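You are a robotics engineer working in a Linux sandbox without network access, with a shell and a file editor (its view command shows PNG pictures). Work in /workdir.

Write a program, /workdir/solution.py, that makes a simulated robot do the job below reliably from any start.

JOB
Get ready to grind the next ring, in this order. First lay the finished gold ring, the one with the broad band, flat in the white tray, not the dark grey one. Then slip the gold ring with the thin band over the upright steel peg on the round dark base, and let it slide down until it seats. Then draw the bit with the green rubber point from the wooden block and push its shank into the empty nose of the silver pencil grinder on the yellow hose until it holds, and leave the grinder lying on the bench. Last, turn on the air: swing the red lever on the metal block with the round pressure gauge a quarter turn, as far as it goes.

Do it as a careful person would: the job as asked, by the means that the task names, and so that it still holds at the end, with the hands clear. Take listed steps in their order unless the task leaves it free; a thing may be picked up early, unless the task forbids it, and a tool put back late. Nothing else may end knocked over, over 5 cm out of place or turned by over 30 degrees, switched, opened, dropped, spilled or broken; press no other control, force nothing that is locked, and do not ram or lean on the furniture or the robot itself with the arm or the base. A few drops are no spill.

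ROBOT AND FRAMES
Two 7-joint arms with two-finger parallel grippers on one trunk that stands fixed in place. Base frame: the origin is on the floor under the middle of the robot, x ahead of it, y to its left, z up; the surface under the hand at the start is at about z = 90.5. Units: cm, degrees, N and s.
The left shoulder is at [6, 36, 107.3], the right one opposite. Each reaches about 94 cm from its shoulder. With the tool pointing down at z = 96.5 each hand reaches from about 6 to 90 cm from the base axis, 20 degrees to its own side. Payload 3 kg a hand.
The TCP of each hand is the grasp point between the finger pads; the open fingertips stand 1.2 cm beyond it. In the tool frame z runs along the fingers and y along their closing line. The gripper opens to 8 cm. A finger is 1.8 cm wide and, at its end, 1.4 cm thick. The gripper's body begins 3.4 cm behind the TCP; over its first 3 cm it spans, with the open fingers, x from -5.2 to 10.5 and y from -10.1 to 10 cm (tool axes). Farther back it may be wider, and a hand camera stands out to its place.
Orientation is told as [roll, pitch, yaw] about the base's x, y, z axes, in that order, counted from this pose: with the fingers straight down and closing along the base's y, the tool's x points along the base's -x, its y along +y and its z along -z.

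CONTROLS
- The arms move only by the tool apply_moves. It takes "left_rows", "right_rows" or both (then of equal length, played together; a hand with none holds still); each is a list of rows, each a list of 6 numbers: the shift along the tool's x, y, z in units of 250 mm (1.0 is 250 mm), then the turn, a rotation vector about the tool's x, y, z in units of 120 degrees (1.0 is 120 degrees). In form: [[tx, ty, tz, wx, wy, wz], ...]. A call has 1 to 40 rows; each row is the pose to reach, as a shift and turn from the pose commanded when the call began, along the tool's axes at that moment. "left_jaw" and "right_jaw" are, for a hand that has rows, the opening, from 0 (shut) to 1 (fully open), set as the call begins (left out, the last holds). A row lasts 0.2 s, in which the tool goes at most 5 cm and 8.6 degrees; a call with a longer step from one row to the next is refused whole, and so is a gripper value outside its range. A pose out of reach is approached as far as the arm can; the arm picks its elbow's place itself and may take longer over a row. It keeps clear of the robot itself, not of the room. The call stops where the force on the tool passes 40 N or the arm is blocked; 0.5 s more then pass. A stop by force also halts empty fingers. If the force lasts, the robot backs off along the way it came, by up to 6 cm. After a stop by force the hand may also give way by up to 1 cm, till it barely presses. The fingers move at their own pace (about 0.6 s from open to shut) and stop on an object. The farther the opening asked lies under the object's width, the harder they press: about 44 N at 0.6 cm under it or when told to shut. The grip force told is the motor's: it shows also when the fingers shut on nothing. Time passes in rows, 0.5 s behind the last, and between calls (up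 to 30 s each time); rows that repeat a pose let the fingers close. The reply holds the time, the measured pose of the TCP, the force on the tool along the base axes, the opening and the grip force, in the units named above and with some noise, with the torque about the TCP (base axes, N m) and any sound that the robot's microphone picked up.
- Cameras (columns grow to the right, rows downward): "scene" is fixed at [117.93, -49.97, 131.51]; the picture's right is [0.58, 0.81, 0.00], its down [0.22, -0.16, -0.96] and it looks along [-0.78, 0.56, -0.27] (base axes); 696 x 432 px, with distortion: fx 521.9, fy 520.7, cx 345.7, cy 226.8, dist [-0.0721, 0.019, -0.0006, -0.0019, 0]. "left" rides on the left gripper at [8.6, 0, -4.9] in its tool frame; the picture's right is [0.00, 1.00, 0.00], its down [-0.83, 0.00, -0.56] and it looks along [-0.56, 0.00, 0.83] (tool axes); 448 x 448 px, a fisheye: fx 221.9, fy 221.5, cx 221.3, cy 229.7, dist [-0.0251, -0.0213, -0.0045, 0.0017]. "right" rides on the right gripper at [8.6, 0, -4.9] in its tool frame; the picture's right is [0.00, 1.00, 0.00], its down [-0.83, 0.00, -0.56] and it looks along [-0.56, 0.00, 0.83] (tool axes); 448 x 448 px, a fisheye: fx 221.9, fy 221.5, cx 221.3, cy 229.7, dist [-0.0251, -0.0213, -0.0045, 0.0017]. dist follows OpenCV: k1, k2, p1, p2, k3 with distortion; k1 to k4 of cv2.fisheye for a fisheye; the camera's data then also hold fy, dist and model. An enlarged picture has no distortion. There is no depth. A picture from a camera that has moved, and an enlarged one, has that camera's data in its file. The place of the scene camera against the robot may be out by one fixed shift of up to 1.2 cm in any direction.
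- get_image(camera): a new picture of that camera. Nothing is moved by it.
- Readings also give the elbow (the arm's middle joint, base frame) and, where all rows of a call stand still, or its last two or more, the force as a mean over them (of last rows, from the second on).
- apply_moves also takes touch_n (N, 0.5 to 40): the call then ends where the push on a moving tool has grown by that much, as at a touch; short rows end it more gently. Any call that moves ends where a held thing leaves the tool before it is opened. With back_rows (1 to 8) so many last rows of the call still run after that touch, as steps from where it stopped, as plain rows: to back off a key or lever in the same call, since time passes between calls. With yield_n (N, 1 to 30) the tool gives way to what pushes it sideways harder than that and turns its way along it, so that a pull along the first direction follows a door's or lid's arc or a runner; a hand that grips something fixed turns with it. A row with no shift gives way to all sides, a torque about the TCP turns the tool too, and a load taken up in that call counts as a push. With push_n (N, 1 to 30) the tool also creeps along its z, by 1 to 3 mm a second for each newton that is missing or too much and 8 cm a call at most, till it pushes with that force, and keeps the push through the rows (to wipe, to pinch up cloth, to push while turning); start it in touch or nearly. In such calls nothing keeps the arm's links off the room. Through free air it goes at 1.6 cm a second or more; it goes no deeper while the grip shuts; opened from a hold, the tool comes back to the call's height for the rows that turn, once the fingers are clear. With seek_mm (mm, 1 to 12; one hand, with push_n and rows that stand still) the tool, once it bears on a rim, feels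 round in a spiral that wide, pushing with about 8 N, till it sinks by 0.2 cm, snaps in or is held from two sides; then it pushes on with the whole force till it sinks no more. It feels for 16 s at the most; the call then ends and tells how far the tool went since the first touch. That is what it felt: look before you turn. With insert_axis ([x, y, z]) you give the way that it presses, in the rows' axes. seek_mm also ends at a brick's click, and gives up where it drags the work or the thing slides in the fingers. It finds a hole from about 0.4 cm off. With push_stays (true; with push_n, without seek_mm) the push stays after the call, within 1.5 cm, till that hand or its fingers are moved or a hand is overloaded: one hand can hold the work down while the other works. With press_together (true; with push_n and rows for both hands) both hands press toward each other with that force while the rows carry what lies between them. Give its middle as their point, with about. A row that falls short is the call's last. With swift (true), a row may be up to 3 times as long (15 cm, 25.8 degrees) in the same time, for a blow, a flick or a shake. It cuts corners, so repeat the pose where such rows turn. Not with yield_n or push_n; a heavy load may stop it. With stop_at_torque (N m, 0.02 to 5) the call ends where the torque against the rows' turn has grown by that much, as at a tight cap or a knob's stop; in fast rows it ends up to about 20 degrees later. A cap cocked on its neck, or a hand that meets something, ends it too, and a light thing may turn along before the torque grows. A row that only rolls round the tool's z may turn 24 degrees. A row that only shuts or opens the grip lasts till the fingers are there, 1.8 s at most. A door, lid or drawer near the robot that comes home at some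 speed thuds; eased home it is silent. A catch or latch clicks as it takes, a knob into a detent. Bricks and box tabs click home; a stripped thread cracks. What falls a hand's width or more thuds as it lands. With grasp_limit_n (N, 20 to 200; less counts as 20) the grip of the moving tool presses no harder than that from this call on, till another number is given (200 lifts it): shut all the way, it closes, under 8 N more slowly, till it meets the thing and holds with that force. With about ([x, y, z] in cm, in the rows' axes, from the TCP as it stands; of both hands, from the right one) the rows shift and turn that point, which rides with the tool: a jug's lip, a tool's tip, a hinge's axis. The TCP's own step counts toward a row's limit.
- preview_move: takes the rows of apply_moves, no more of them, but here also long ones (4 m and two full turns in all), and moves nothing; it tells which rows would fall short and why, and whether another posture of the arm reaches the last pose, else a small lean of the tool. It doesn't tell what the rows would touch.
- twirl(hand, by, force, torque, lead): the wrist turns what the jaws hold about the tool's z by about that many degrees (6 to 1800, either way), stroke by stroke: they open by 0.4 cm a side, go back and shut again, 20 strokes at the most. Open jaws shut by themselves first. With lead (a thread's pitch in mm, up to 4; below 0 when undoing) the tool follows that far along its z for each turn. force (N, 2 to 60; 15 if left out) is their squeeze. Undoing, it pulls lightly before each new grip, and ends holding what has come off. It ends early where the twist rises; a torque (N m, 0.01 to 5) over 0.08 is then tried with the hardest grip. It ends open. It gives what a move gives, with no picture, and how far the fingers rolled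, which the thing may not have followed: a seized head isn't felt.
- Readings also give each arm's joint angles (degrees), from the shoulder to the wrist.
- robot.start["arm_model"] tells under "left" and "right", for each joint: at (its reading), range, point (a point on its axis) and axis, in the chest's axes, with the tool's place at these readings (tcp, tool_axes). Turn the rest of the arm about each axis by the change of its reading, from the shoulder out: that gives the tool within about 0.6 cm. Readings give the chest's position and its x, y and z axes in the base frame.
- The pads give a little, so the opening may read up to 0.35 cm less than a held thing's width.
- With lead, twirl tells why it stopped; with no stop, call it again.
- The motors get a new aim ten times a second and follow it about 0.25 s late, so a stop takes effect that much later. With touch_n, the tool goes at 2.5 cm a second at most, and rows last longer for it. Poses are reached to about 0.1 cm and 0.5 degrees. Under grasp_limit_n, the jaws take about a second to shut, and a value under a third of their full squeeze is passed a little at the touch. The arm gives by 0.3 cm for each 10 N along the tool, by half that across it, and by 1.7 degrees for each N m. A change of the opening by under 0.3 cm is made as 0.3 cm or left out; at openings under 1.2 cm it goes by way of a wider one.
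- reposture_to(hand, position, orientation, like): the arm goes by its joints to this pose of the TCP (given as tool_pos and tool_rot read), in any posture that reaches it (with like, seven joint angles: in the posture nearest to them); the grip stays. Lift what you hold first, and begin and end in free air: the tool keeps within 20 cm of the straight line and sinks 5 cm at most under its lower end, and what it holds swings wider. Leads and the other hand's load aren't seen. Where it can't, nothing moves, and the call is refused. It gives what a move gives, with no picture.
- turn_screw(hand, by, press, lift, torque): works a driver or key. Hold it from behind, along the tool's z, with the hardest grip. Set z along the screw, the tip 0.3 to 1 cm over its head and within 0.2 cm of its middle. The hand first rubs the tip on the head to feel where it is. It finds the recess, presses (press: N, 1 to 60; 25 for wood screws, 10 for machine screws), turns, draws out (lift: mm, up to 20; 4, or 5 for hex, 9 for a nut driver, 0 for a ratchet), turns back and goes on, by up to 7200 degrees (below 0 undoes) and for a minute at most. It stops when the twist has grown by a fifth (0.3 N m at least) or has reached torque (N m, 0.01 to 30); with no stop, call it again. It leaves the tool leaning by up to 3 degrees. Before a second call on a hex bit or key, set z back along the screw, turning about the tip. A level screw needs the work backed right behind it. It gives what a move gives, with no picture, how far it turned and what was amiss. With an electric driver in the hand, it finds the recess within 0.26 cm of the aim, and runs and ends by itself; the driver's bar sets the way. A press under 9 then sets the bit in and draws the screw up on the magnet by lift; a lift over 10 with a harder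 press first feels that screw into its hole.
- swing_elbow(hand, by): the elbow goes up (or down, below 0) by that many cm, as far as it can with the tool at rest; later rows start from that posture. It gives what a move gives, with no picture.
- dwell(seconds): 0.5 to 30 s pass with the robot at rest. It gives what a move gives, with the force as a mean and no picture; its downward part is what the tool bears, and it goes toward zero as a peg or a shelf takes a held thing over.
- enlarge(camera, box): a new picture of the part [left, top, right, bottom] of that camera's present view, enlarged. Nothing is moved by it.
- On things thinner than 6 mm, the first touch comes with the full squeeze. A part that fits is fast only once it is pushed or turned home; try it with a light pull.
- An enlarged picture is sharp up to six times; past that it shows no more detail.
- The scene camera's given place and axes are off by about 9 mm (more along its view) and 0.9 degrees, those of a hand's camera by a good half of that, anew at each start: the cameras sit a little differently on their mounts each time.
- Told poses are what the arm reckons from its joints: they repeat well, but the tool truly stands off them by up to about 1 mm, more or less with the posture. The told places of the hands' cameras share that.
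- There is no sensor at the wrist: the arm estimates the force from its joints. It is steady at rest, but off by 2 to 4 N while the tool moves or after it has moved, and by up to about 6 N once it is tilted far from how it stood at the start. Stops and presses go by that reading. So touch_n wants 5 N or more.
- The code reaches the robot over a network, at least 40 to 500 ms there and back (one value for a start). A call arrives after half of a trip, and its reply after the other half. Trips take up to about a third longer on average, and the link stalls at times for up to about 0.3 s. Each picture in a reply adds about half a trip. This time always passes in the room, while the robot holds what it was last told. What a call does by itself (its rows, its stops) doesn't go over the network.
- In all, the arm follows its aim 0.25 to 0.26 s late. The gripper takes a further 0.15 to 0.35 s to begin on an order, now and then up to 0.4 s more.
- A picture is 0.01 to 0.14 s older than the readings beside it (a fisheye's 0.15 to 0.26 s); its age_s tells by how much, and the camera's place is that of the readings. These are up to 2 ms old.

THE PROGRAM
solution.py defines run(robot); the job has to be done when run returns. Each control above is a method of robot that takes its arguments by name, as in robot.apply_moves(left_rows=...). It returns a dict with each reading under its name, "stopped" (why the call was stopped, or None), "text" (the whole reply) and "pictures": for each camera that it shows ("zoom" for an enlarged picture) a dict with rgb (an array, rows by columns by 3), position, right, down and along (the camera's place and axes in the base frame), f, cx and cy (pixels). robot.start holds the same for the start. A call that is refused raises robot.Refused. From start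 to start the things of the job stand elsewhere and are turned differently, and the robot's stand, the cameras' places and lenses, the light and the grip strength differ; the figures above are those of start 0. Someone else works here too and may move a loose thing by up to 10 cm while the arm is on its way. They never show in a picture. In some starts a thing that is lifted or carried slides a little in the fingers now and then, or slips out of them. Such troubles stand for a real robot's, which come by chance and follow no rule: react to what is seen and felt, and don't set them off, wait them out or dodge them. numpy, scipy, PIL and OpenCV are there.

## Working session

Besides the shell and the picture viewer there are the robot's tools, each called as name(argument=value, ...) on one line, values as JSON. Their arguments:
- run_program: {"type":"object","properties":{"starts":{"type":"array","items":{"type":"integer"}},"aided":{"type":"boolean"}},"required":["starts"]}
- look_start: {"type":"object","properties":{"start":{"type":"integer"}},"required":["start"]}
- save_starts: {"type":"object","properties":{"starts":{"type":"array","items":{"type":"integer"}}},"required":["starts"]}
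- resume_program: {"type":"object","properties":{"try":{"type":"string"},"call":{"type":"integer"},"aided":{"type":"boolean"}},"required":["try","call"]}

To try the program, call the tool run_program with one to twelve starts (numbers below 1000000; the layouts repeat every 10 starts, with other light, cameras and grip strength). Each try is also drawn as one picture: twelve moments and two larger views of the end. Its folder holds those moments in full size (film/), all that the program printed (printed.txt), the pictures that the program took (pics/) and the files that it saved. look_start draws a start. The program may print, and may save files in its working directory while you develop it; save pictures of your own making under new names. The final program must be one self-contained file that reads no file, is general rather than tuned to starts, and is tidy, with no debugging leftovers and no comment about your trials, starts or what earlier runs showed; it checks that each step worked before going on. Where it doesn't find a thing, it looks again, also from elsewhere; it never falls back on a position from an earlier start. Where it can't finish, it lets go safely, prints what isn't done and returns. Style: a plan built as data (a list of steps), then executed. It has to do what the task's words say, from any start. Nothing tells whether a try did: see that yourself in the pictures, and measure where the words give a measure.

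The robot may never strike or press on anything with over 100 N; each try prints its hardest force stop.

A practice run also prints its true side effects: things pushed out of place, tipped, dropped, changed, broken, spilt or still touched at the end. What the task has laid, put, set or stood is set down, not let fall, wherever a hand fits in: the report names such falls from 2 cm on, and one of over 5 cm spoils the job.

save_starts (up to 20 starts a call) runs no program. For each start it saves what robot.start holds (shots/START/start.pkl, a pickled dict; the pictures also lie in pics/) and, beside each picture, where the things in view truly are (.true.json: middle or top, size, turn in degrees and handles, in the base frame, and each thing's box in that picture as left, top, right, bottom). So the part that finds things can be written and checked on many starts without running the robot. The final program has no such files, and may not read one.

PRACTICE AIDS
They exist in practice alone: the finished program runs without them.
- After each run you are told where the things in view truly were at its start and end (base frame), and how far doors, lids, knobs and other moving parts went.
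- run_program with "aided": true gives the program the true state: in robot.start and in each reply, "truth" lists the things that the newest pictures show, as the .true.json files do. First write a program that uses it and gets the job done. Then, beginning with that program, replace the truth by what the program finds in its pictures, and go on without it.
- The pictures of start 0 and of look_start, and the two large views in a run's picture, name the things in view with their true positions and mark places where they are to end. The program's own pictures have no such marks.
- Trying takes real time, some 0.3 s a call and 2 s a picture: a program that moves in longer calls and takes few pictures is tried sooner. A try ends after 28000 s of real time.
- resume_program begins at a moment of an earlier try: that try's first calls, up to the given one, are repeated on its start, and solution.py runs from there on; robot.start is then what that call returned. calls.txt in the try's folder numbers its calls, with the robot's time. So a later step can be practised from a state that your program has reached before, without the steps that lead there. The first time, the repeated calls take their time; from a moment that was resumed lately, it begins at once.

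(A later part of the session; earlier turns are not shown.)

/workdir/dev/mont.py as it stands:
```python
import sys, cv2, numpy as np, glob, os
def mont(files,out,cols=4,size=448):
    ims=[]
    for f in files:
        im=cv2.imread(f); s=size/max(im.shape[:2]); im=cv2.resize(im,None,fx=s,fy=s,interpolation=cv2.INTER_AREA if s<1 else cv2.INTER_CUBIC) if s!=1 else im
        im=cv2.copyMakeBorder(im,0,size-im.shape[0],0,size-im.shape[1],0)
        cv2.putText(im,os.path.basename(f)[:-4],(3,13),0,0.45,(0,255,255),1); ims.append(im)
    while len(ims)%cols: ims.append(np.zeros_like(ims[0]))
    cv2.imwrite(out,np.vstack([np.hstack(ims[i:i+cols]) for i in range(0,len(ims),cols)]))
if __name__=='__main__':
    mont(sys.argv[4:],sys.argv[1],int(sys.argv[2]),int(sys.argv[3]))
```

View /workdir/v/a.png

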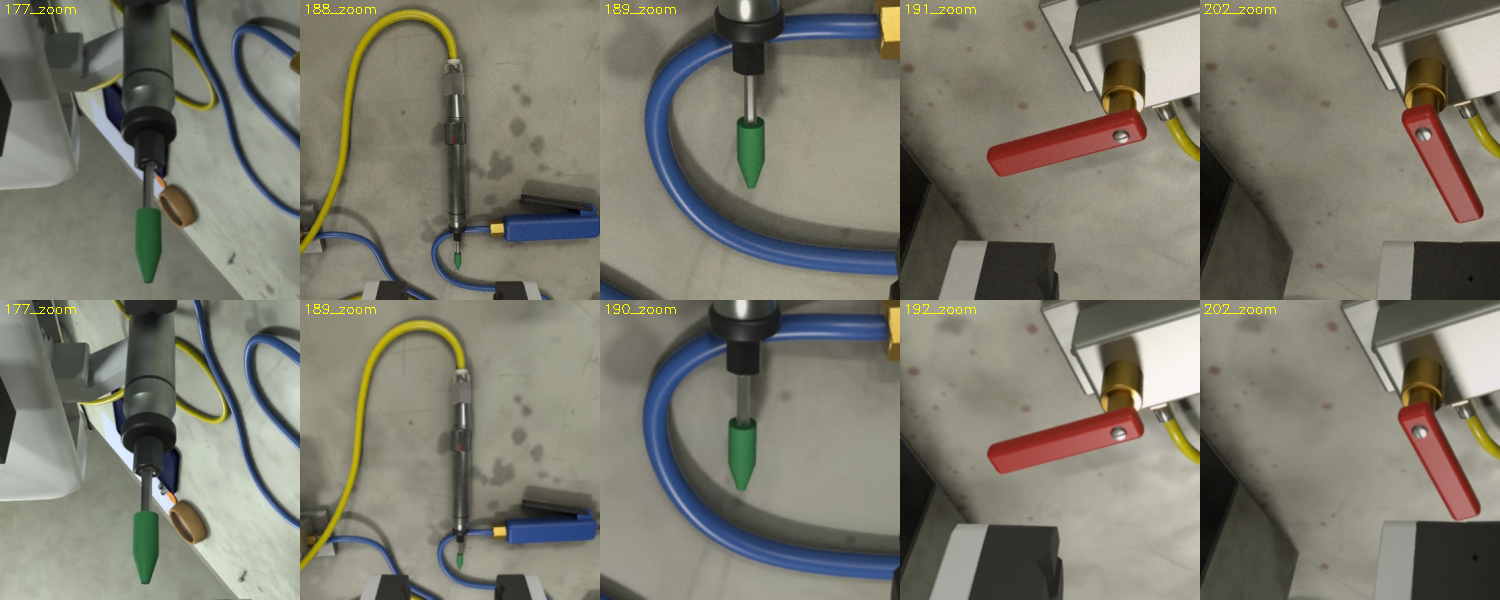

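View /workdir/runs/038_start91/film.png

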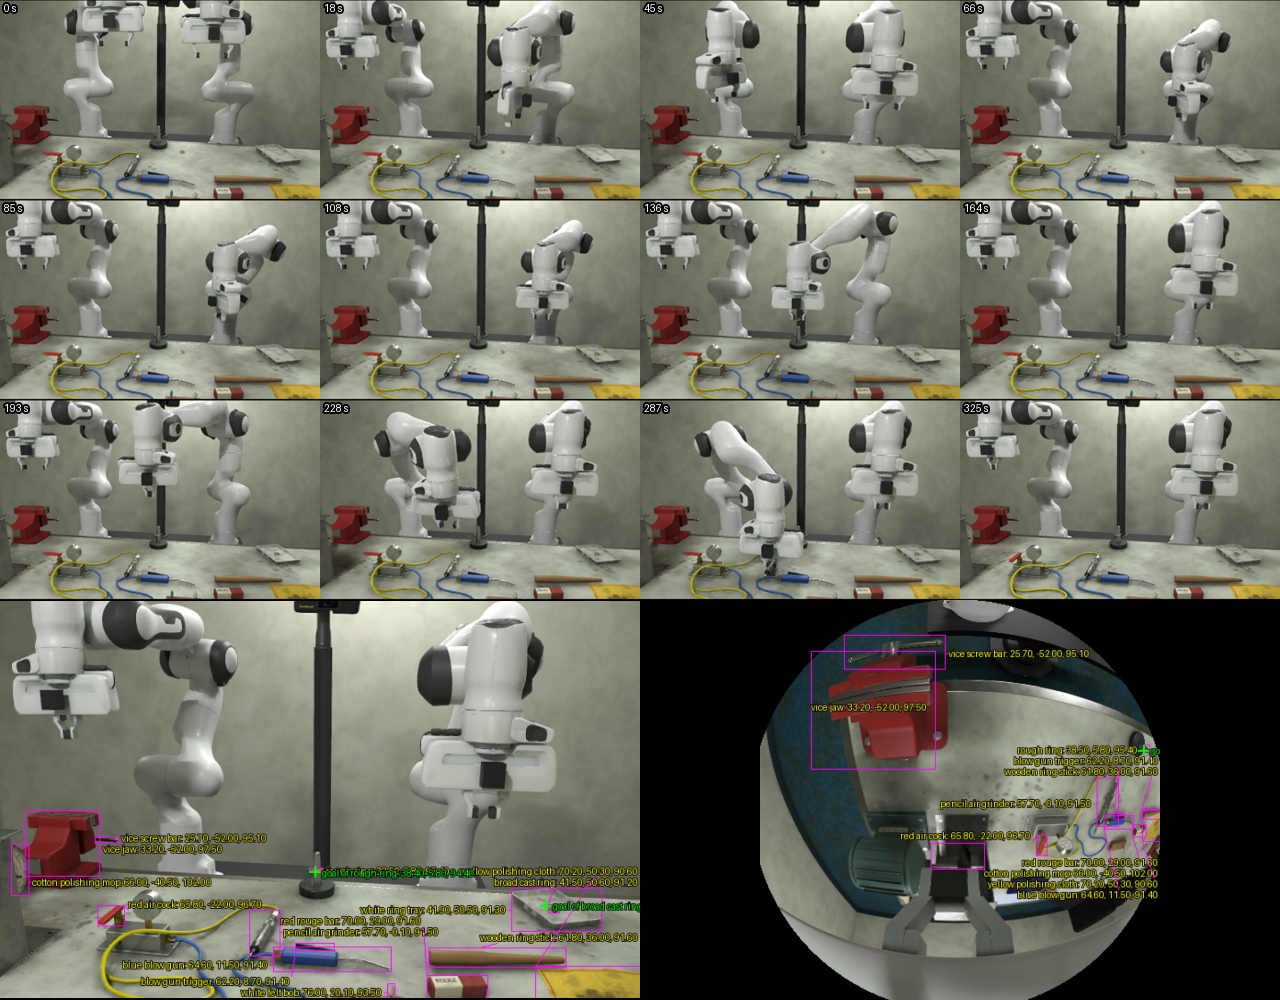

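```bash
cd /workdir && sed -n '108,165p' runs/038_start91/calls.txt | cut -c1-170; ls runs/038_start91/pics | grep png | tr '\n' ' '
```

```text
108 166.3 s apply_moves
109 166.4 s enlarge
110 169.3 s apply_moves
111 169.4 s enlarge
112 171.5 s apply_moves
113 171.6 s enlarge
114 172.8 s apply_moves
115 173.8 s apply_moves
116 174.8 s apply_moves
117 177.0 s apply_moves
118 179.2 s apply_moves
119 181.3 s apply_moves
120 182.7 s apply_moves
121 184.1 s apply_moves
122 186.5 s apply_moves
123 188.3 s apply_moves
124 188.4 s get_image
125 190.8 s apply_moves
126 190.9 s get_image
127 193.0 s apply_moves
128 193.1 s get_image
129 195.3 s apply_moves
130 195.4 s get_image
131 198.0 s apply_moves
132 198.1 s get_image
133 200.8 s apply_moves
134 201.0 s enlarge
135 203.8 s apply_moves
136 203.9 s enlarge
137 206.0 s apply_moves
138 206.1 s enlarge
139 207.3 s apply_moves
140 209.5 s apply_moves
141 211.1 s apply_moves
142 213.3 s apply_moves
143 214.9 s apply_moves
144 216.3 s apply_moves
145 219.5 s apply_moves
146 222.5 s apply_moves
147 222.6 s get_image
148 224.3 s apply_moves
149 224.4 s get_image
150 227.8 s apply_moves
151 227.9 s enlarge
152 230.8 s apply_moves
153 233.2 s apply_moves
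154 236.4 s apply_moves
155 237.5 s apply_moves
156 239.1 s apply_moves
157 240.9 s apply_moves
158 245.7 s apply_moves
159 248.3 s apply_moves
160 249.7 s apply_moves
161 249.8 s enlarge
162 251.7 s enlarge
163 253.0 s apply_moves
164 254.0 s apply_moves
165 254.1 s enlarge
000_left.png 000_right.png 000_scene.png 004_zoom.png 006_zoom.png 008_zoom.png 011_zoom.png 013_zoom.png 015_zoom.png 018_zoom.png 023_zoom.png 026_zoom.png 028_zoom.png 030_zoom.png 033_zoom.png 035_zoom.png 037_zoom.png 042_left.png 045_left.png 047_left.png 049_left.png 052_left.png 054_zoom.png 058_zoom.png 068_zoom.png 072_zoom.png 073_zoom.png 082_zoom.png 084_zoom.png 087_zoom.png 089_zoom.png 093_zoom.png 103_zoom.png 107_zoom.png 108_zoom.png 117_zoom.png 118_zoom.png 123_right.png 125_right.png 127_zoom.png 132_zoom.png 134_zoom.png 136_zoom.png 149_left.png 151_left.png 154_left.png 156_left.png 158_left.png 160_zoom.png 163_zoom.png 165_zoom.png 175_right.png 177_right.png 180_zoom.png 191_zoom.png 192_zoom.png 196_zoom.png 197_zoom.png 205_zoom.png 216_zoom.png 217_zoom.png 219_zoom.png 230_zoom.png 
```

```bash
cd /workdir && p=runs/038_start91/pics; python3 dev/mont.py v/a.png 4 330 $p/136_zoom.png $p/160_zoom.png $p/163_zoom.png $p/165_zoom.png $p/192_zoom.png $p/205_zoom.png $p/216_zoom.png $p/217_zoom.png
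```

```text
(no output)
```

View /workdir/v/a.png

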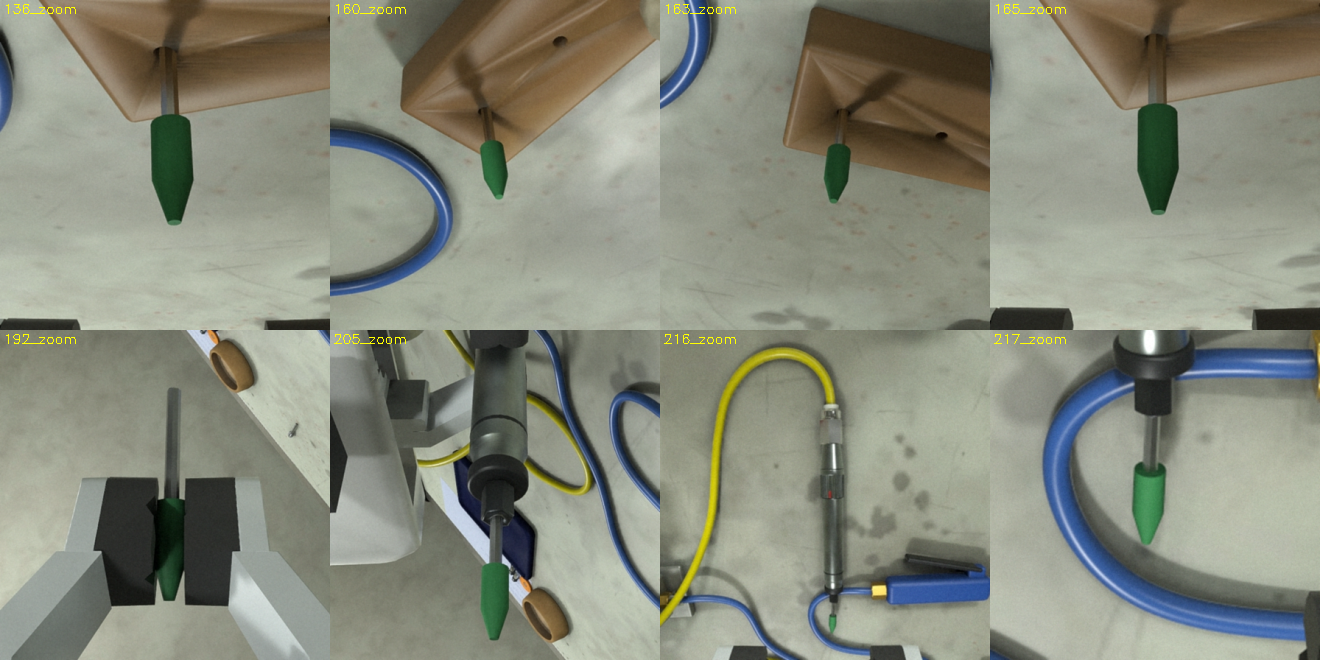

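run_program(starts=[80,94,95,96,97,98,99,100,101,102,103,104])

```text
start 80: the program ran to its end; ended at 303 s after 171 calls; force stops 0; side effects: none; picture: runs/039_start80/film.png
truly, at the start (base frame, cm): broad cast ring middle [56.2, 8.3, 90.8], turned -55.0 degrees; white ring tray top [50.7, 46.3, 90.8], turned 179.0 degrees; rough ring middle [60.1, 21.9, 90.7], turned -97.0 degrees; steel ring peg top [48.2, -7.0, 94.4], turned 179.0 degrees; pencil air grinder middle [62.5, -5.2, 91.5], turned 79.0 degrees; red air cock middle [69.0, -28.8, 96.7], turned to 0.0 degrees (shut 0.0, open 90.0); cotton polishing mop middle [71.0, -45.6, 102.0], turned to 0.0 degrees (shut 0.0, open 360.0); wooden ring stick middle [66.8, 31.0, 91.6], turned 94.0 degrees; yellow grinder hose middle [71.6, -17.0, 91.9]; white ring tray middle [50.7, 46.3, 91.3], turned 179.0 degrees; steel ring peg middle [48.2, -7.0, 94.7], turned 179.0 degrees; knurled throttle collar middle [60.2, -5.1, 91.4], turned to 0.0 degrees (shut 0.0, open 90.0); blow gun trigger middle [67.2, 3.7, 91.4], turned to -0.0 degrees (shut 0.0, open 14.0); red rouge bar middle [75.0, 24.0, 91.6], turned 100.0 degrees; blue blow gun middle [69.6, 6.5, 91.4], turned 90.0 degrees
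truly, at the end (base frame, cm): broad cast ring middle [50.6, 46.4, 91.2], turned -2.0 degrees; white ring tray top [50.7, 46.3, 90.8], turned 179.0 degrees; rough ring middle [48.1, -7.0, 95.4], turned -178.0 degrees; steel ring peg top [48.2, -7.0, 94.4], turned 179.0 degrees; pencil air grinder middle [62.7, -5.2, 91.5], turned 79.0 degrees; red air cock middle [70.8, -27.0, 96.7], turned to 90.0 degrees (shut 0.0, open 90.0); white ring tray middle [50.7, 46.3, 91.3], turned 179.0 degrees; wooden ring stick middle [66.8, 31.0, 91.6], turned 94.0 degrees; vice jaw middle [38.2, -57.0, 97.5], slid to -0.0 (shut 0.0, open 8.0); red rouge bar middle [75.0, 24.0, 91.6], turned 100.0 degrees; vice screw bar middle [30.7, -57.0, 95.1], turned to -0.0 degrees (shut 0.0, open 200.0); yellow polishing cloth middle [75.2, 45.2, 90.6], its own corners [[84.0, 36.8, 90.6], [83.6, 53.5, 90.7], [66.9, 53.3, 90.8], [67.2, 36.7, 90.6]], 100% lying open; cotton polishing mop middle [71.0, -45.6, 102.0], turned to 0.0 degrees (shut 0.0, open 360.0); white felt bob middle [81.0, 15.3, 93.5], turned 90.0 degrees; blow gun trigger middle [67.2, 3.7, 91.4], turned to -0.0 degrees (shut 0.0, open 14.0); blue blow gun middle [69.6, 6.5, 91.4], turned 90.0 degrees
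truly, parts that move: red air cock turns from 0 (shut) to 90 (open) degrees: 0 at the start, 0 to 90 on the way, 90 at the end; cotton polishing mop turns from 0 (shut) to 360 (open) degrees: 0 at the start, 0 to 0 on the way, 0 at the end; knurled throttle collar turns from 0 (shut) to 90 (open) degrees: 0 at the start, 0 to 0.1 on the way, 0.1 at the end; blow gun trigger turns from 0 (shut) to 14 (open) degrees: -0 at the start, -0 to -0 on the way, -0 at the end; vice jaw slides from 0 (shut) to 80 (open) mm: -0 at the start, -0 to -0 on the way, -0 at the end; vice screw bar turns from 0 (shut) to 200 (open) degrees: -0 at the start, -0 to -0 on the way, -0 at the end; press ram slides from 0 (shut) to 42 (open) mm: 0 at the start, 0 to 0 on the way, 0 at the end; bench scale tare button slides from 0 (shut) to 2 (open) mm: -0 at the start, -0 to -0 on the way, -0 at the end
All done.

start 94: the program ran to its end; ended at 339 s after 169 calls; force stops 0; side effects: none; picture: runs/039_start94/film.png
truly, at the start (base frame, cm): broad cast ring middle [48.1, 15.8, 90.8], turned -10.0 degrees; white ring tray top [51.1, 47.1, 90.8], turned -98.0 degrees; rough ring middle [41.5, 20.6, 90.7], turned -155.0 degrees; steel ring peg top [48.7, -8.0, 94.4], turned 92.0 degrees; pencil air grinder middle [62.5, -10.2, 91.5], turned 80.0 degrees; red air cock middle [69.0, -33.8, 96.7], turned to 0.0 degrees (shut 0.0, open 90.0); wooden ring stick middle [66.8, 26.0, 91.6], turned 94.0 degrees; red rouge bar middle [75.0, 19.0, 91.6], turned 100.0 degrees; steel ring peg middle [48.7, -8.0, 94.7], turned 92.0 degrees; knurled throttle collar middle [60.2, -10.1, 91.4], turned to 0.0 degrees (shut 0.0, open 90.0); yellow polishing cloth middle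 [75.2, 40.2, 90.6], its own corners [[84.0, 31.8, 90.6], [83.6, 48.5, 90.7], [66.9, 48.3, 90.8], [67.2, 31.7, 90.6]], 100% lying open; white ring tray middle [51.1, 47.1, 91.3], turned -98.0 degrees; white felt bob middle [81.0, 10.0, 93.5], turned 90.0 degrees; yellow grinder hose middle [71.2, -21.8, 91.8]; green rubber point middle [81.1, 4.1, 93.6], turned 90.0 degrees; cotton polishing mop middle [71.0, -50.6, 102.0], turned to 0.0 degrees (shut 0.0, open 360.0)
truly, at the end (base frame, cm): broad cast ring middle [51.0, 47.1, 91.2], turned -9.0 degrees; white ring tray top [51.1, 47.0, 90.8], turned -98.0 degrees; rough ring middle [48.6, -8.0, 95.4], turned -166.0 degrees; steel ring peg top [48.7, -8.0, 94.4], turned 92.0 degrees; pencil air grinder middle [62.9, -9.9, 91.5], turned 79.0 degrees; red air cock middle [70.8, -32.0, 96.7], turned to 90.0 degrees (shut 0.0, open 90.0); white ring tray middle [51.1, 47.0, 91.3], turned -98.0 degrees; wooden ring stick middle [66.8, 26.0, 91.6], turned 94.0 degrees; vice jaw middle [38.2, -62.0, 97.5], slid to -0.0 (shut 0.0, open 8.0); yellow polishing cloth middle [75.2, 40.2, 90.6], its own corners [[84.0, 31.8, 90.6], [83.6, 48.5, 90.7], [66.9, 48.3, 90.8], [67.2, 31.7, 90.6]], 100% lying open; red rouge bar middle [75.0, 19.0, 91.6], turned 100.0 degrees; vice screw bar middle [30.7, -62.0, 95.1], turned to -0.0 degrees (shut 0.0, open 200.0); cotton polishing mop middle [71.0, -50.6, 102.0], turned to 0.0 degrees (shut 0.0, open 360.0); white felt bob middle [81.2, 10.4, 93.5], turned 92.0 degrees; press ram middle [88.0, 56.0, 104.2], slid to 0.0 (shut 0.0, open 4.2); blow gun trigger middle [67.2, -1.4, 91.4], turned to -0.0 degrees (shut 0.0, open 14.0)
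truly, parts that move: red air cock turns from 0 (shut) to 90 (open) degrees: 0 at the start, 0 to 90 on the way, 90 at the end; knurled throttle collar turns from 0 (shut) to 90 (open) degrees: 0 at the start, 0 to 0.1 on the way, 0.1 at the end; cotton polishing mop turns from 0 (shut) to 360 (open) degrees: 0 at the start, 0 to 0 on the way, 0 at the end; vice jaw slides from 0 (shut) to 80 (open) mm: -0 at the start, -0 to -0 on the way, -0 at the end; vice screw bar turns from 0 (shut) to 200 (open) degrees: -0 at the start, -0 to -0 on the way, -0 at the end; blow gun trigger turns from 0 (shut) to 14 (open) degrees: -0 at the start, -0 to -0 on the way, -0 at the end; press ram slides from 0 (shut) to 42 (open) mm: 0 at the start, 0 to 0 on the way, 0 at the end; bench scale tare button slides from 0 (shut) to 2 (open) mm: -0 at the start, -0 to -0 on the way, -0 at the end
All done.

start 95: the program ran to its end; ended at 290 s after 172 calls; force stops 0; side effects: none; picture: runs/039_start95/film.png
truly, at the start (base frame, cm): broad cast ring middle [57.8, 10.7, 90.8], turned 71.0 degrees; white ring tray top [47.9, 37.8, 90.8], turned 155.0 degrees; rough ring middle [48.5, 21.5, 90.7], turned 154.0 degrees; steel ring peg top [45.6, 8.4, 94.4], turned 77.0 degrees; pencil air grinder middle [62.5, -5.2, 91.5], turned 80.0 degrees; red air cock middle [69.0, -28.7, 96.7], turned to 0.0 degrees (shut 0.0, open 90.0); yellow grinder hose middle [71.3, -16.8, 91.8]; knurled throttle collar middle [60.2, -5.1, 91.4], turned to 0.0 degrees (shut 0.0, open 90.0); cotton polishing mop middle [71.0, -45.5, 102.0], turned to 0.0 degrees (shut 0.0, open 360.0); blue blow gun hose middle [76.8, -4.8, 91.0]; blow gun trigger middle [67.2, 3.7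, 91.4], turned to -0.0 degrees (shut 0.0, open 14.0); blue blow gun middle [69.6, 6.5, 91.4], turned 90.0 degrees; wooden ring stick middle [66.8, 31.0, 91.6], turned 94.0 degrees; steel ring peg middle [45.6, 8.4, 94.7], turned 77.0 degrees; white ring tray middle [47.9, 37.8, 91.3], turned 155.0 degrees; red rouge bar middle [75.0, 24.0, 91.6], turned 100.0 degrees
truly, at the end (base frame, cm): broad cast ring middle [47.9, 37.9, 91.2], turned 11.0 degrees; white ring tray top [47.9, 37.7, 90.8], turned 155.0 degrees; rough ring middle [45.5, 8.4, 95.4], turned 164.0 degrees; steel ring peg top [45.6, 8.4, 94.4], turned 77.0 degrees; pencil air grinder middle [62.5, -5.1, 91.5], turned 79.0 degrees; red air cock middle [70.8, -27.0, 96.7], turned to 90.0 degrees (shut 0.0, open 90.0); white ring tray middle [47.9, 37.7, 91.3], turned 155.0 degrees; wooden ring stick middle [66.8, 31.0, 91.6], turned 94.0 degrees; vice jaw middle [38.2, -57.0, 97.5], slid to -0.0 (shut 0.0, open 8.0); red rouge bar middle [75.0, 24.0, 91.6], turned 100.0 degrees; vice screw bar middle [30.7, -57.0, 95.1], turned to -0.0 degrees (shut 0.0, open 200.0); steel ring peg middle [45.6, 8.4, 94.7], turned 77.0 degrees; yellow polishing cloth middle [75.2, 45.3, 90.6], its own corners [[84.0, 36.8, 90.6], [83.6, 53.6, 90.7], [66.9, 53.4, 90.8], [67.2, 36.7, 90.6]], 100% lying open; cotton polishing mop middle [71.0, -45.5, 102.0], turned to 0.0 degrees (shut 0.0, open 360.0); white felt bob middle [81.0, 15.2, 93.5], turned 90.0 degrees; blow gun trigger middle [67.2, 3.7, 91.4], turned to -0.0 degrees (shut 0.0, open 14.0)
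truly, parts that move: red air cock turns from 0 (shut) to 90 (open) degrees: 0 at the start, 0 to 90 on the way, 90 at the end; knurled throttle collar turns from 0 (shut) to 90 (open) degrees: 0 at the start, 0 to 0 on the way, -0 at the end; cotton polishing mop turns from 0 (shut) to 360 (open) degrees: 0 at the start, 0 to 0 on the way, 0 at the end; blow gun trigger turns from 0 (shut) to 14 (open) degrees: -0 at the start, -0 to -0 on the way, -0 at the end; vice jaw slides from 0 (shut) to 80 (open) mm: -0 at the start, -0 to -0 on the way, -0 at the end; vice screw bar turns from 0 (shut) to 200 (open) degrees: -0 at the start, -0 to -0 on the way, -0 at the end; press ram slides from 0 (shut) to 42 (open) mm: 0 at the start, 0 to 0 on the way, 0 at the end; blue cleaner button slides from 0 (shut) to 2 (open) mm: -0 at the start, -0 to -0 on the way, -0 at the end
All done.

start 96: the program ran to its end; ended at 327 s after 169 calls; force stops 0; side effects: none; picture: runs/039_start96/film.png
truly, at the start (base frame, cm): broad cast ring middle [46.5, 23.2, 90.8], turned 10.0 degrees; white ring tray top [46.1, 33.8, 90.8], turned -8.0 degrees; rough ring middle [45.7, -5.8, 90.7], turned 51.0 degrees; steel ring peg top [44.6, 5.2, 94.4], turned 47.0 degrees; pencil air grinder middle [62.5, -5.2, 91.5], turned 80.0 degrees; red air cock middle [69.0, -28.7, 96.7], turned to 0.0 degrees (shut 0.0, open 90.0); cotton polishing mop middle [71.0, -45.5, 102.0], turned to 0.0 degrees (shut 0.0, open 360.0); yellow grinder hose middle [71.3, -16.8, 91.8]; wooden ring stick middle [66.8, 31.0, 91.6], turned 94.0 degrees; knurled throttle collar middle [60.2, -5.1, 91.4], turned to 0.0 degrees (shut 0.0, open 90.0); white ring tray middle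 [46.1, 33.8, 91.3], turned -8.0 degrees; red rouge bar middle [75.0, 24.0, 91.6], turned 100.0 degrees; blue blow gun hose middle [76.8, -4.8, 91.0]; white felt bob middle [81.0, 15.0, 93.5], turned 90.0 degrees; blow gun trigger middle [67.2, 3.7, 91.4], turned to -0.0 degrees (shut 0.0, open 14.0); blue blow gun middle [69.6, 6.5, 91.4], turned 90.0 degrees
truly, at the end (base frame, cm): broad cast ring middle [45.9, 33.9, 91.2], turned 2.0 degrees; white ring tray top [46.1, 33.8, 90.8], turned -8.0 degrees; rough ring middle [44.7, 5.2, 95.4], turned 19.0 degrees; steel ring peg top [44.6, 5.2, 94.4], turned 47.0 degrees; pencil air grinder middle [62.7, -5.0, 91.5], turned 79.0 degrees; red air cock middle [70.8, -27.0, 96.7], turned to 90.0 degrees (shut 0.0, open 90.0); white ring tray middle [46.1, 33.8, 91.3], turned -8.0 degrees; wooden ring stick middle [66.8, 31.0, 91.6], turned 94.0 degrees; vice jaw middle [38.2, -57.0, 97.5], slid to -0.0 (shut 0.0, open 8.0); red rouge bar middle [75.0, 24.0, 91.6], turned 100.0 degrees; vice screw bar middle [30.7, -57.0, 95.1], turned to -0.0 degrees (shut 0.0, open 200.0); yellow polishing cloth middle [75.2, 45.3, 90.6], its own corners [[84.0, 36.8, 90.6], [83.6, 53.6, 90.7], [66.9, 53.4, 90.8], [67.2, 36.7, 90.6]], 100% lying open; cotton polishing mop middle [71.0, -45.5, 102.0], turned to 0.0 degrees (shut 0.0, open 360.0); steel ring peg middle [44.6, 5.2, 94.7], turned 47.0 degrees; white felt bob middle [81.0, 15.1, 93.5], turned 90.0 degrees; blow gun trigger middle [67.2, 3.7, 91.4], turned to -0.0 degrees (shut 0.0, open 14.0)
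truly, parts that move: red air cock turns from 0 (shut) to 90 (open) degrees: 0 at the start, 0 to 90 on the way, 90 at the end; cotton polishing mop turns from 0 (shut) to 360 (open) degrees: 0 at the start, 0 to 0 on the way, 0 at the end; knurled throttle collar turns from 0 (shut) to 90 (open) degrees: 0 at the start, 0 to 0 on the way, 0 at the end; blow gun trigger turns from 0 (shut) to 14 (open) degrees: -0 at the start, -0 to -0 on the way, -0 at the end; vice jaw slides from 0 (shut) to 80 (open) mm: -0 at the start, -0 to -0 on the way, -0 at the end; vice screw bar turns from 0 (shut) to 200 (open) degrees: -0 at the start, -0 to -0 on the way, -0 at the end; press ram slides from 0 (shut) to 42 (open) mm: 0 at the start, 0 to 0 on the way, 0 at the end; blue cleaner button slides from 0 (shut) to 2 (open) mm: -0 at the start, -0 to -0 on the way, -0 at the end
All done.

start 97: the program ran to its end; ended at 312 s after 164 calls; force stops 0; side effects: none; picture: runs/039_start97/film.png
truly, at the start (base frame, cm): broad cast ring middle [35.0, 40.0, 90.8], turned 12.0 degrees; white ring tray top [50.0, 41.6, 90.8], turned -80.0 degrees; rough ring middle [53.2, 6.7, 90.7], turned -176.0 degrees; steel ring peg top [45.9, 25.5, 94.4], turned 102.0 degrees; pencil air grinder middle [57.5, -5.2, 91.5], turned 80.0 degrees; red air cock middle [64.0, -28.7, 96.7], turned to 0.0 degrees (shut 0.0, open 90.0); steel ring peg middle [45.9, 25.5, 94.7], turned 102.0 degrees; white ring tray middle [50.0, 41.6, 91.3], turned -80.0 degrees; wooden ring stick middle [61.8, 31.0, 91.6], turned 94.0 degrees; yellow grinder hose middle [66.3, -16.8, 91.8]; knurled throttle collar middle [55.2, -5.1, 91.4], turned to 0.0 degrees (shut 0.0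, open 90.0); red rouge bar middle [70.0, 24.0, 91.6], turned 100.0 degrees; blue blow gun hose middle [71.8, -4.8, 91.0]; blow gun trigger middle [62.2, 3.7, 91.4], turned to -0.0 degrees (shut 0.0, open 14.0); cotton polishing mop middle [66.0, -45.5, 102.0], turned to 0.0 degrees (shut 0.0, open 360.0); blue blow gun middle [64.6, 6.5, 91.4], turned 90.0 degrees
truly, at the end (base frame, cm): broad cast ring middle [49.9, 41.6, 91.2], turned -11.0 degrees; white ring tray top [50.0, 41.6, 90.8], turned -80.0 degrees; rough ring middle [45.8, 25.5, 95.4], turned -178.0 degrees; steel ring peg top [45.9, 25.5, 94.4], turned 102.0 degrees; pencil air grinder middle [57.7, -5.2, 91.5], turned 80.0 degrees; red air cock middle [65.8, -27.0, 96.7], turned to 90.0 degrees (shut 0.0, open 90.0); white ring tray middle [50.0, 41.6, 91.3], turned -80.0 degrees; steel ring peg middle [45.9, 25.5, 94.7], turned 102.0 degrees; wooden ring stick middle [61.8, 31.0, 91.6], turned 94.0 degrees; red rouge bar middle [70.0, 24.0, 91.6], turned 100.0 degrees; vice jaw middle [33.2, -57.0, 97.5], slid to -0.0 (shut 0.0, open 8.0); yellow polishing cloth middle [70.2, 45.3, 90.6], its own corners [[79.0, 36.8, 90.6], [78.6, 53.6, 90.7], [61.9, 53.4, 90.8], [62.2, 36.7, 90.6]], 100% lying open; cotton polishing mop middle [66.0, -45.5, 102.0], turned to 0.0 degrees (shut 0.0, open 360.0); vice screw bar middle [25.7, -57.0, 95.1], turned to -0.0 degrees (shut 0.0, open 200.0); white felt bob middle [76.2, 15.4, 93.5], turned 91.0 degrees; blow gun trigger middle [62.2, 3.7, 91.4], turned to -0.0 degrees (shut 0.0, open 14.0)
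truly, parts that move: red air cock turns from 0 (shut) to 90 (open) degrees: 0 at the start, 0 to 90 on the way, 90 at the end; knurled throttle collar turns from 0 (shut) to 90 (open) degrees: 0 at the start, 0 to 0.1 on the way, 0.1 at the end; blow gun trigger turns from 0 (shut) to 14 (open) degrees: -0 at the start, -0 to -0 on the way, -0 at the end; cotton polishing mop turns from 0 (shut) to 360 (open) degrees: 0 at the start, 0 to 0 on the way, 0 at the end; vice jaw slides from 0 (shut) to 80 (open) mm: -0 at the start, -0 to -0 on the way, -0 at the end; vice screw bar turns from 0 (shut) to 200 (open) degrees: -0 at the start, -0 to -0 on the way, -0 at the end; press ram slides from 0 (shut) to 42 (open) mm: 0 at the start, 0 to 0 on the way, 0 at the end; bench scale tare button slides from 0 (shut) to 2 (open) mm: -0 at the start, -0 to -0 on the way, -0 at the end
All done.

start 98: the program ran to its end; ended at 297 s after 175 calls; force stops 0; side effects: none; picture: runs/039_start98/film.png
truly, at the start (base frame, cm): broad cast ring middle [46.5, 13.9, 90.8], turned 70.0 degrees; white ring tray top [48.2, 33.0, 90.8], turned -158.0 degrees; rough ring middle [49.8, 2.9, 90.7], turned 125.0 degrees; steel ring peg top [36.9, 1.9, 94.4], turned 91.0 degrees; pencil air grinder middle [57.5, -10.2, 91.5], turned 80.0 degrees; red air cock middle [64.0, -33.8, 96.7], turned to 0.0 degrees (shut 0.0, open 90.0); wooden ring stick middle [61.8, 26.0, 91.6], turned 94.0 degrees; red rouge bar middle [70.0, 19.0, 91.6], turned 100.0 degrees; white ring tray middle [48.2, 33.0, 91.3], turned -158.0 degrees; cotton polishing mop middle [66.0, -50.6, 102.0], turned to 0.0 degrees (shut 0.0, open 360.0); yellow polishing cloth middle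 [70.2, 40.2, 90.6], its own corners [[79.0, 31.8, 90.6], [78.6, 48.5, 90.7], [61.9, 48.3, 90.8], [62.2, 31.7, 90.6]], 100% lying open; white felt bob middle [76.0, 10.0, 93.5], turned 90.0 degrees; yellow grinder hose middle [66.2, -21.8, 91.8]; knurled throttle collar middle [55.2, -10.1, 91.4], turned to 0.0 degrees (shut 0.0, open 90.0); green rubber point middle [76.1, 4.1, 93.6], turned 90.0 degrees; wooden bit block middle [76.0, 7.0, 91.5], turned 90.0 degrees
truly, at the end (base frame, cm): broad cast ring middle [48.1, 32.9, 91.2], turned -9.0 degrees; white ring tray top [48.2, 32.9, 90.8], turned -158.0 degrees; rough ring middle [36.8, 1.9, 95.4], turned 155.0 degrees; steel ring peg top [36.9, 1.9, 94.4], turned 91.0 degrees; pencil air grinder middle [57.9, -10.0, 91.5], turned 79.0 degrees; red air cock middle [65.8, -32.0, 96.7], turned to 90.0 degrees (shut 0.0, open 90.0); white ring tray middle [48.2, 32.9, 91.3], turned -158.0 degrees; wooden ring stick middle [61.8, 26.0, 91.6], turned 94.0 degrees; yellow polishing cloth middle [70.2, 40.2, 90.6], its own corners [[79.0, 31.8, 90.6], [78.6, 48.5, 90.7], [61.9, 48.3, 90.8], [62.2, 31.7, 90.6]], 100% lying open; red rouge bar middle [70.0, 19.0, 91.6], turned 100.0 degrees; cotton polishing mop middle [66.0, -50.6, 102.0], turned to 0.0 degrees (shut 0.0, open 360.0); vice jaw middle [33.2, -62.0, 97.5], slid to -0.0 (shut 0.0, open 8.0); vice screw bar middle [25.7, -62.0, 95.1], turned to -0.0 degrees (shut 0.0, open 200.0); white felt bob middle [76.0, 10.1, 93.5], turned 90.0 degrees; press ram middle [83.0, 56.0, 104.2], slid to 0.0 (shut 0.0, open 4.2); steel ring peg middle [36.9, 1.9, 94.7], turned 91.0 degrees
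truly, parts that move: red air cock turns from 0 (shut) to 90 (open) degrees: 0 at the start, 0 to 90 on the way, 90 at the end; cotton polishing mop turns from 0 (shut) to 360 (open) degrees: 0 at the start, 0 to 0 on the way, 0 at the end; knurled throttle collar turns from 0 (shut) to 90 (open) degrees: 0 at the start, 0 to 0 on the way, 0 at the end; vice jaw slides from 0 (shut) to 80 (open) mm: -0 at the start, -0 to -0 on the way, -0 at the end; vice screw bar turns from 0 (shut) to 200 (open) degrees: -0 at the start, -0 to -0 on the way, -0 at the end; blow gun trigger turns from 0 (shut) to 14 (open) degrees: -0 at the start, -0 to -0 on the way, -0 at the end; press ram slides from 0 (shut) to 42 (open) mm: 0 at the start, 0 to 0 on the way, 0 at the end; bench scale tare button slides from 0 (shut) to 2 (open) mm: -0 at the start, -0 to -0 on the way, -0 at the end
All done.

start 99: the program ran to its end; ended at 281 s after 172 calls; force stops 0; side effects: none; picture: runs/039_start99/film.png
truly, at the start (base frame, cm): broad cast ring middle [40.3, 40.5, 90.8], turned -16.0 degrees; white ring tray top [52.6, 49.6, 90.8], turned -89.0 degrees; rough ring middle [46.4, 24.3, 90.7], turned -56.0 degrees; steel ring peg top [44.0, 5.9, 94.4], turned 83.0 degrees; pencil air grinder middle [57.5, -5.2, 91.5], turned 80.0 degrees; red air cock middle [64.0, -28.7, 96.7], turned to 0.0 degrees (shut 0.0, open 90.0); yellow grinder hose middle [66.3, -16.8, 91.8]; cotton polishing mop middle [66.0, -45.5, 102.0], turned to 0.0 degrees (shut 0.0, open 360.0); blue blow gun hose middle [71.8, -4.8, 91.0]; knurled throttle collar middle [55.2, -5.1, 91.4], turned to 0.0 degrees (shut 0.0, open 90.0); blue blow gun middle [64.6, 6.5, 91.4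], turned 90.0 degrees; blow gun trigger middle [62.2, 3.7, 91.4], turned to -0.0 degrees (shut 0.0, open 14.0); white ring tray middle [52.6, 49.6, 91.3], turned -89.0 degrees; wooden ring stick middle [61.8, 31.0, 91.6], turned 94.0 degrees; navy ring pad middle [92.9, -21.8, 90.9], turned 90.0 degrees; green rubber point middle [76.1, 9.1, 93.6], turned 90.0 degrees
truly, at the end (base frame, cm): broad cast ring middle [52.3, 49.5, 91.2], turned -15.0 degrees; white ring tray top [52.6, 49.5, 90.8], turned -89.0 degrees; rough ring middle [44.1, 5.9, 95.4], turned -17.0 degrees; steel ring peg top [44.0, 5.9, 94.4], turned 83.0 degrees; pencil air grinder middle [58.0, -5.0, 91.5], turned 81.0 degrees; red air cock middle [65.8, -27.0, 96.7], turned to 90.0 degrees (shut 0.0, open 90.0); wooden ring stick middle [61.8, 31.0, 91.6], turned 94.0 degrees; white ring tray middle [52.6, 49.5, 91.3], turned -89.0 degrees; red rouge bar middle [70.0, 24.0, 91.6], turned 100.0 degrees; vice jaw middle [33.2, -57.0, 97.5], slid to -0.0 (shut 0.0, open 8.0); yellow polishing cloth middle [70.2, 45.3, 90.6], its own corners [[79.0, 36.8, 90.6], [78.6, 53.6, 90.7], [61.9, 53.4, 90.8], [62.2, 36.7, 90.6]], 100% lying open; cotton polishing mop middle [66.0, -45.5, 102.0], turned to 0.0 degrees (shut 0.0, open 360.0); vice screw bar middle [25.7, -57.0, 95.1], turned to -0.0 degrees (shut 0.0, open 200.0); white felt bob middle [76.0, 15.1, 93.5], turned 92.0 degrees; steel ring peg middle [44.0, 5.9, 94.7], turned 83.0 degrees; blow gun trigger middle [62.2, 3.6, 91.4], turned to -0.0 degrees (shut 0.0, open 14.0)
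truly, parts that move: red air cock turns from 0 (shut) to 90 (open) degrees: 0 at the start, 0 to 90 on the way, 90 at the end; cotton polishing mop turns from 0 (shut) to 360 (open) degrees: 0 at the start, 0 to 0 on the way, 0 at the end; knurled throttle collar turns from 0 (shut) to 90 (open) degrees: 0 at the start, 0 to 0.1 on the way, 0 at the end; blow gun trigger turns from 0 (shut) to 14 (open) degrees: -0 at the start, -0 to -0 on the way, -0 at the end; vice jaw slides from 0 (shut) to 80 (open) mm: -0 at the start, -0 to -0 on the way, -0 at the end; press ram slides from 0 (shut) to 42 (open) mm: 0 at the start, 0 to 0 on the way, 0 at the end; press lever turns from 0 (shut) to 110 (open) degrees: -0 at the start, -0 to -0 on the way, -0 at the end; bench scale tare button slides from 0 (shut) to 2 (open) mm: -0 at the start, -0 to -0 on the way, -0 at the end
All done.

start 100: the program ran to its end; ended at 298 s after 166 calls; force stops 0; side effects: none; picture: runs/039_start100/film.png
truly, at the start (base frame, cm): broad cast ring middle [56.2, 8.3, 90.8], turned -55.0 degrees; white ring tray top [50.7, 46.3, 90.8], turned 179.0 degrees; rough ring middle [60.1, 21.9, 90.7], turned -97.0 degrees; steel ring peg top [48.2, -7.0, 94.4], turned 179.0 degrees; pencil air grinder middle [62.5, -5.2, 91.5], turned 80.0 degrees; red air cock middle [69.0, -28.7, 96.7], turned to 0.0 degrees (shut 0.0, open 90.0); wooden ring stick middle [66.8, 31.0, 91.6], turned 94.0 degrees; red rouge bar middle [75.0, 24.0, 91.6], turned 100.0 degrees; steel ring peg middle [48.2, -7.0, 94.7], turned 179.0 degrees; white felt bob middle [81.0, 15.0, 93.5], turned 90.0 degrees; blow gun trigger middle [67.2, 3.7, 91.4], turned to -0.0 degrees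 (shut 0.0, open 14.0); blue blow gun middle [69.6, 6.5, 91.4], turned 90.0 degrees; knurled throttle collar middle [60.2, -5.1, 91.4], turned to 0.0 degrees (shut 0.0, open 90.0); wooden bit block middle [81.0, 12.0, 91.5], turned 90.0 degrees; white ring tray middle [50.7, 46.3, 91.3], turned 179.0 degrees; cotton polishing mop middle [71.0, -45.5, 102.0], turned to 0.0 degrees (shut 0.0, open 360.0)
truly, at the end (base frame, cm): broad cast ring middle [50.5, 46.3, 91.2], turned -15.0 degrees; white ring tray top [50.7, 46.3, 90.8], turned 179.0 degrees; rough ring middle [48.1, -7.0, 95.4], turned -166.0 degrees; steel ring peg top [48.2, -7.0, 94.4], turned 179.0 degrees; pencil air grinder middle [62.7, -5.2, 91.5], turned 79.0 degrees; red air cock middle [70.8, -27.0, 96.7], turned to 90.0 degrees (shut 0.0, open 90.0); white ring tray middle [50.7, 46.3, 91.3], turned 179.0 degrees; wooden ring stick middle [66.8, 31.0, 91.6], turned 94.0 degrees; vice jaw middle [38.2, -57.0, 97.5], slid to -0.0 (shut 0.0, open 8.0); red rouge bar middle [75.0, 24.0, 91.6], turned 100.0 degrees; vice screw bar middle [30.7, -57.0, 95.1], turned to -0.0 degrees (shut 0.0, open 200.0); yellow polishing cloth middle [75.2, 45.3, 90.6], its own corners [[84.0, 36.8, 90.6], [83.6, 53.6, 90.7], [66.9, 53.4, 90.8], [67.2, 36.7, 90.6]], 100% lying open; cotton polishing mop middle [71.0, -45.5, 102.0], turned to 0.0 degrees (shut 0.0, open 360.0); white felt bob middle [81.0, 15.1, 93.5], turned 90.0 degrees; blow gun trigger middle [67.2, 3.7, 91.4], turned to -0.0 degrees (shut 0.0, open 14.0); blue blow gun middle [69.6, 6.5, 91.4], turned 90.0 degrees
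truly, parts that move: red air cock turns from 0 (shut) to 90 (open) degrees: 0 at the start, 0 to 90 on the way, 90 at the end; blow gun trigger turns from 0 (shut) to 14 (open) degrees: -0 at the start, -0 to -0 on the way, -0 at the end; knurled throttle collar turns from 0 (shut) to 90 (open) degrees: 0 at the start, 0 to 0.1 on the way, 0 at the end; cotton polishing mop turns from 0 (shut) to 360 (open) degrees: 0 at the start, 0 to 0 on the way, 0 at the end; vice jaw slides from 0 (shut) to 80 (open) mm: -0 at the start, -0 to -0 on the way, -0 at the end; vice screw bar turns from 0 (shut) to 200 (open) degrees: -0 at the start, -0 to -0 on the way, -0 at the end; press ram slides from 0 (shut) to 42 (open) mm: 0 at the start, 0 to 0 on the way, 0 at the end; bench scale tare button slides from 0 (shut) to 2 (open) mm: -0 at the start, -0 to -0 on the way, -0 at the end
All done.

start 101: the program ran to its end; ended at 324 s after 170 calls; force stops 0; side effects: none; picture: runs/039_start101/film.png
truly, at the start (base frame, cm): broad cast ring middle [33.7, 30.2, 90.8], turned 93.0 degrees; white ring tray top [41.9, 50.5, 90.8], turned -162.0 degrees; rough ring middle [42.9, 15.4, 90.7], turned -112.0 degrees; steel ring peg top [38.4, 5.8, 94.4], turned -19.0 degrees; pencil air grinder middle [57.5, -0.2, 91.5], turned 80.0 degrees; red air cock middle [64.0, -23.8, 96.7], turned to 0.0 degrees (shut 0.0, open 90.0); wooden ring stick middle [61.8, 36.0, 91.6], turned 94.0 degrees; red rouge bar middle [70.0, 29.0, 91.6], turned 100.0 degrees; white felt bob middle [76.0, 20.0, 93.5], turned 90.0 degrees; green rubber point middle [76.1, 14.1, 93.6], turned 90.0 degrees; blow gun trigger middle [62.2, 8.7, 91.4], turned to -0.0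 degrees (shut 0.0, open 14.0); wooden bit block middle [76.0, 17.0, 91.5], turned 90.0 degrees; blue blow gun middle [64.6, 11.5, 91.4], turned 90.0 degrees; yellow polishing cloth middle [70.2, 50.2, 90.6], its own corners [[79.0, 41.8, 90.6], [78.6, 58.5, 90.7], [61.9, 58.3, 90.8], [62.2, 41.7, 90.6]], 100% lying open; white ring tray middle [41.9, 50.5, 91.3], turned -162.0 degrees; knurled throttle collar middle [55.2, -0.1, 91.4], turned to 0.0 degrees (shut 0.0, open 90.0)
truly, at the end (base frame, cm): broad cast ring middle [41.4, 51.0, 91.2], turned 163.0 degrees; white ring tray top [41.9, 50.5, 90.8], turned -163.0 degrees; rough ring middle [38.5, 5.7, 95.4], turned -22.0 degrees; steel ring peg top [38.4, 5.7, 94.4], turned -19.0 degrees; pencil air grinder middle [57.7, -0.1, 91.5], turned 80.0 degrees; red air cock middle [65.8, -22.0, 96.7], turned to 90.0 degrees (shut 0.0, open 90.0); wooden ring stick middle [61.8, 36.0, 91.6], turned 94.0 degrees; red rouge bar middle [70.0, 29.0, 91.6], turned 100.0 degrees; vice jaw middle [33.2, -52.0, 97.5], slid to -0.0 (shut 0.0, open 8.0); white ring tray middle [41.9, 50.5, 91.3], turned -163.0 degrees; cotton polishing mop middle [66.0, -40.6, 102.0], turned to 0.0 degrees (shut 0.0, open 360.0); yellow polishing cloth middle [70.2, 50.2, 90.6], its own corners [[79.0, 41.8, 90.6], [78.6, 58.5, 90.7], [61.9, 58.3, 90.8], [62.2, 41.7, 90.6]], 100% lying open; white felt bob middle [76.1, 20.3, 93.5], turned 93.0 degrees; vice screw bar middle [25.7, -52.0, 95.1], turned to -0.0 degrees (shut 0.0, open 200.0); blow gun trigger middle [62.2, 8.7, 91.4], turned to -0.0 degrees (shut 0.0, open 14.0); blue blow gun middle [64.6, 11.5, 91.4], turned 90.0 degrees
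truly, parts that move: red air cock turns from 0 (shut) to 90 (open) degrees: 0 at the start, 0 to 90 on the way, 90 at the end; blow gun trigger turns from 0 (shut) to 14 (open) degrees: -0 at the start, -0 to -0 on the way, -0 at the end; knurled throttle collar turns from 0 (shut) to 90 (open) degrees: 0 at the start, 0 to 0.1 on the way, 0.1 at the end; vice jaw slides from 0 (shut) to 80 (open) mm: -0 at the start, -0 to -0 on the way, -0 at the end; cotton polishing mop turns from 0 (shut) to 360 (open) degrees: 0 at the start, 0 to 0 on the way, 0 at the end; vice screw bar turns from 0 (shut) to 200 (open) degrees: -0 at the start, -0 to -0 on the way, -0 at the end; bench scale tare button slides from 0 (shut) to 2 (open) mm: -0 at the start, -0 to -0 on the way, -0 at the end; press ram slides from 0 (shut) to 42 (open) mm: 0 at the start, 0 to 0 on the way, 0 at the end
All done.

start 102: the program ran to its end; ended at 278 s after 165 calls; force stops 0; side effects: none; picture: runs/039_start102/film.png
truly, at the start (base frame, cm): broad cast ring middle [57.4, 31.4, 90.8], turned 157.0 degrees; white ring tray top [53.0, 48.7, 90.8], turned -6.0 degrees; rough ring middle [52.5, 29.2, 90.7], turned 154.0 degrees; steel ring peg top [46.7, 4.6, 94.4], turned 23.0 degrees; pencil air grinder middle [67.5, -5.2, 91.5], turned 80.0 degrees; red air cock middle [74.0, -28.7, 96.7], turned to 0.0 degrees (shut 0.0, open 90.0); wooden ring stick middle [71.8, 31.0, 91.6], turned 94.0 degrees; steel ring peg middle [46.7, 4.6, 94.7], turned 23.0 degrees; white ring tray middle [53.0, 48.7, 91.3], turned -6.0 degrees; red rouge bar middle [80.0, 24.0, 91.6], turned 100.0 degrees; knurled throttle collar middle [65.2, -5.1, 91.4], turned to 0.0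 degrees (shut 0.0, open 90.0); blow gun trigger middle [72.2, 3.7, 91.4], turned to -0.0 degrees (shut 0.0, open 14.0); blue blow gun middle [74.6, 6.5, 91.4], turned 90.0 degrees; white felt bob middle [86.0, 15.0, 93.5], turned 90.0 degrees
truly, at the end (base frame, cm): broad cast ring middle [52.8, 49.1, 91.2], turned 158.0 degrees; white ring tray top [53.0, 49.1, 90.8], turned -6.0 degrees; rough ring middle [46.6, 4.6, 95.4], turned 164.0 degrees; steel ring peg top [46.7, 4.6, 94.4], turned 23.0 degrees; pencil air grinder middle [67.7, -4.8, 91.5], turned 79.0 degrees; red air cock middle [75.8, -27.0, 96.7], turned to 90.0 degrees (shut 0.0, open 90.0); white ring tray middle [53.0, 49.1, 91.3], turned -6.0 degrees; vice jaw middle [43.2, -57.0, 97.5], slid to -0.0 (shut 0.0, open 8.0); wooden ring stick middle [71.8, 31.0, 91.6], turned 94.0 degrees; vice screw bar middle [35.7, -57.0, 95.1], turned to -0.0 degrees (shut 0.0, open 200.0); steel ring peg middle [46.7, 4.6, 94.7], turned 23.0 degrees; red rouge bar middle [80.0, 24.0, 91.6], turned 100.0 degrees; yellow polishing cloth middle [80.2, 45.3, 90.6], its own corners [[89.0, 36.8, 90.6], [88.6, 53.6, 90.7], [71.9, 53.4, 90.8], [72.2, 36.7, 90.6]], 100% lying open; cotton polishing mop middle [76.0, -45.5, 102.0], turned to 0.0 degrees (shut 0.0, open 360.0); blow gun trigger middle [72.2, 3.7, 91.4], turned to -0.0 degrees (shut 0.0, open 14.0); white felt bob middle [86.0, 15.1, 93.5], turned 92.0 degrees
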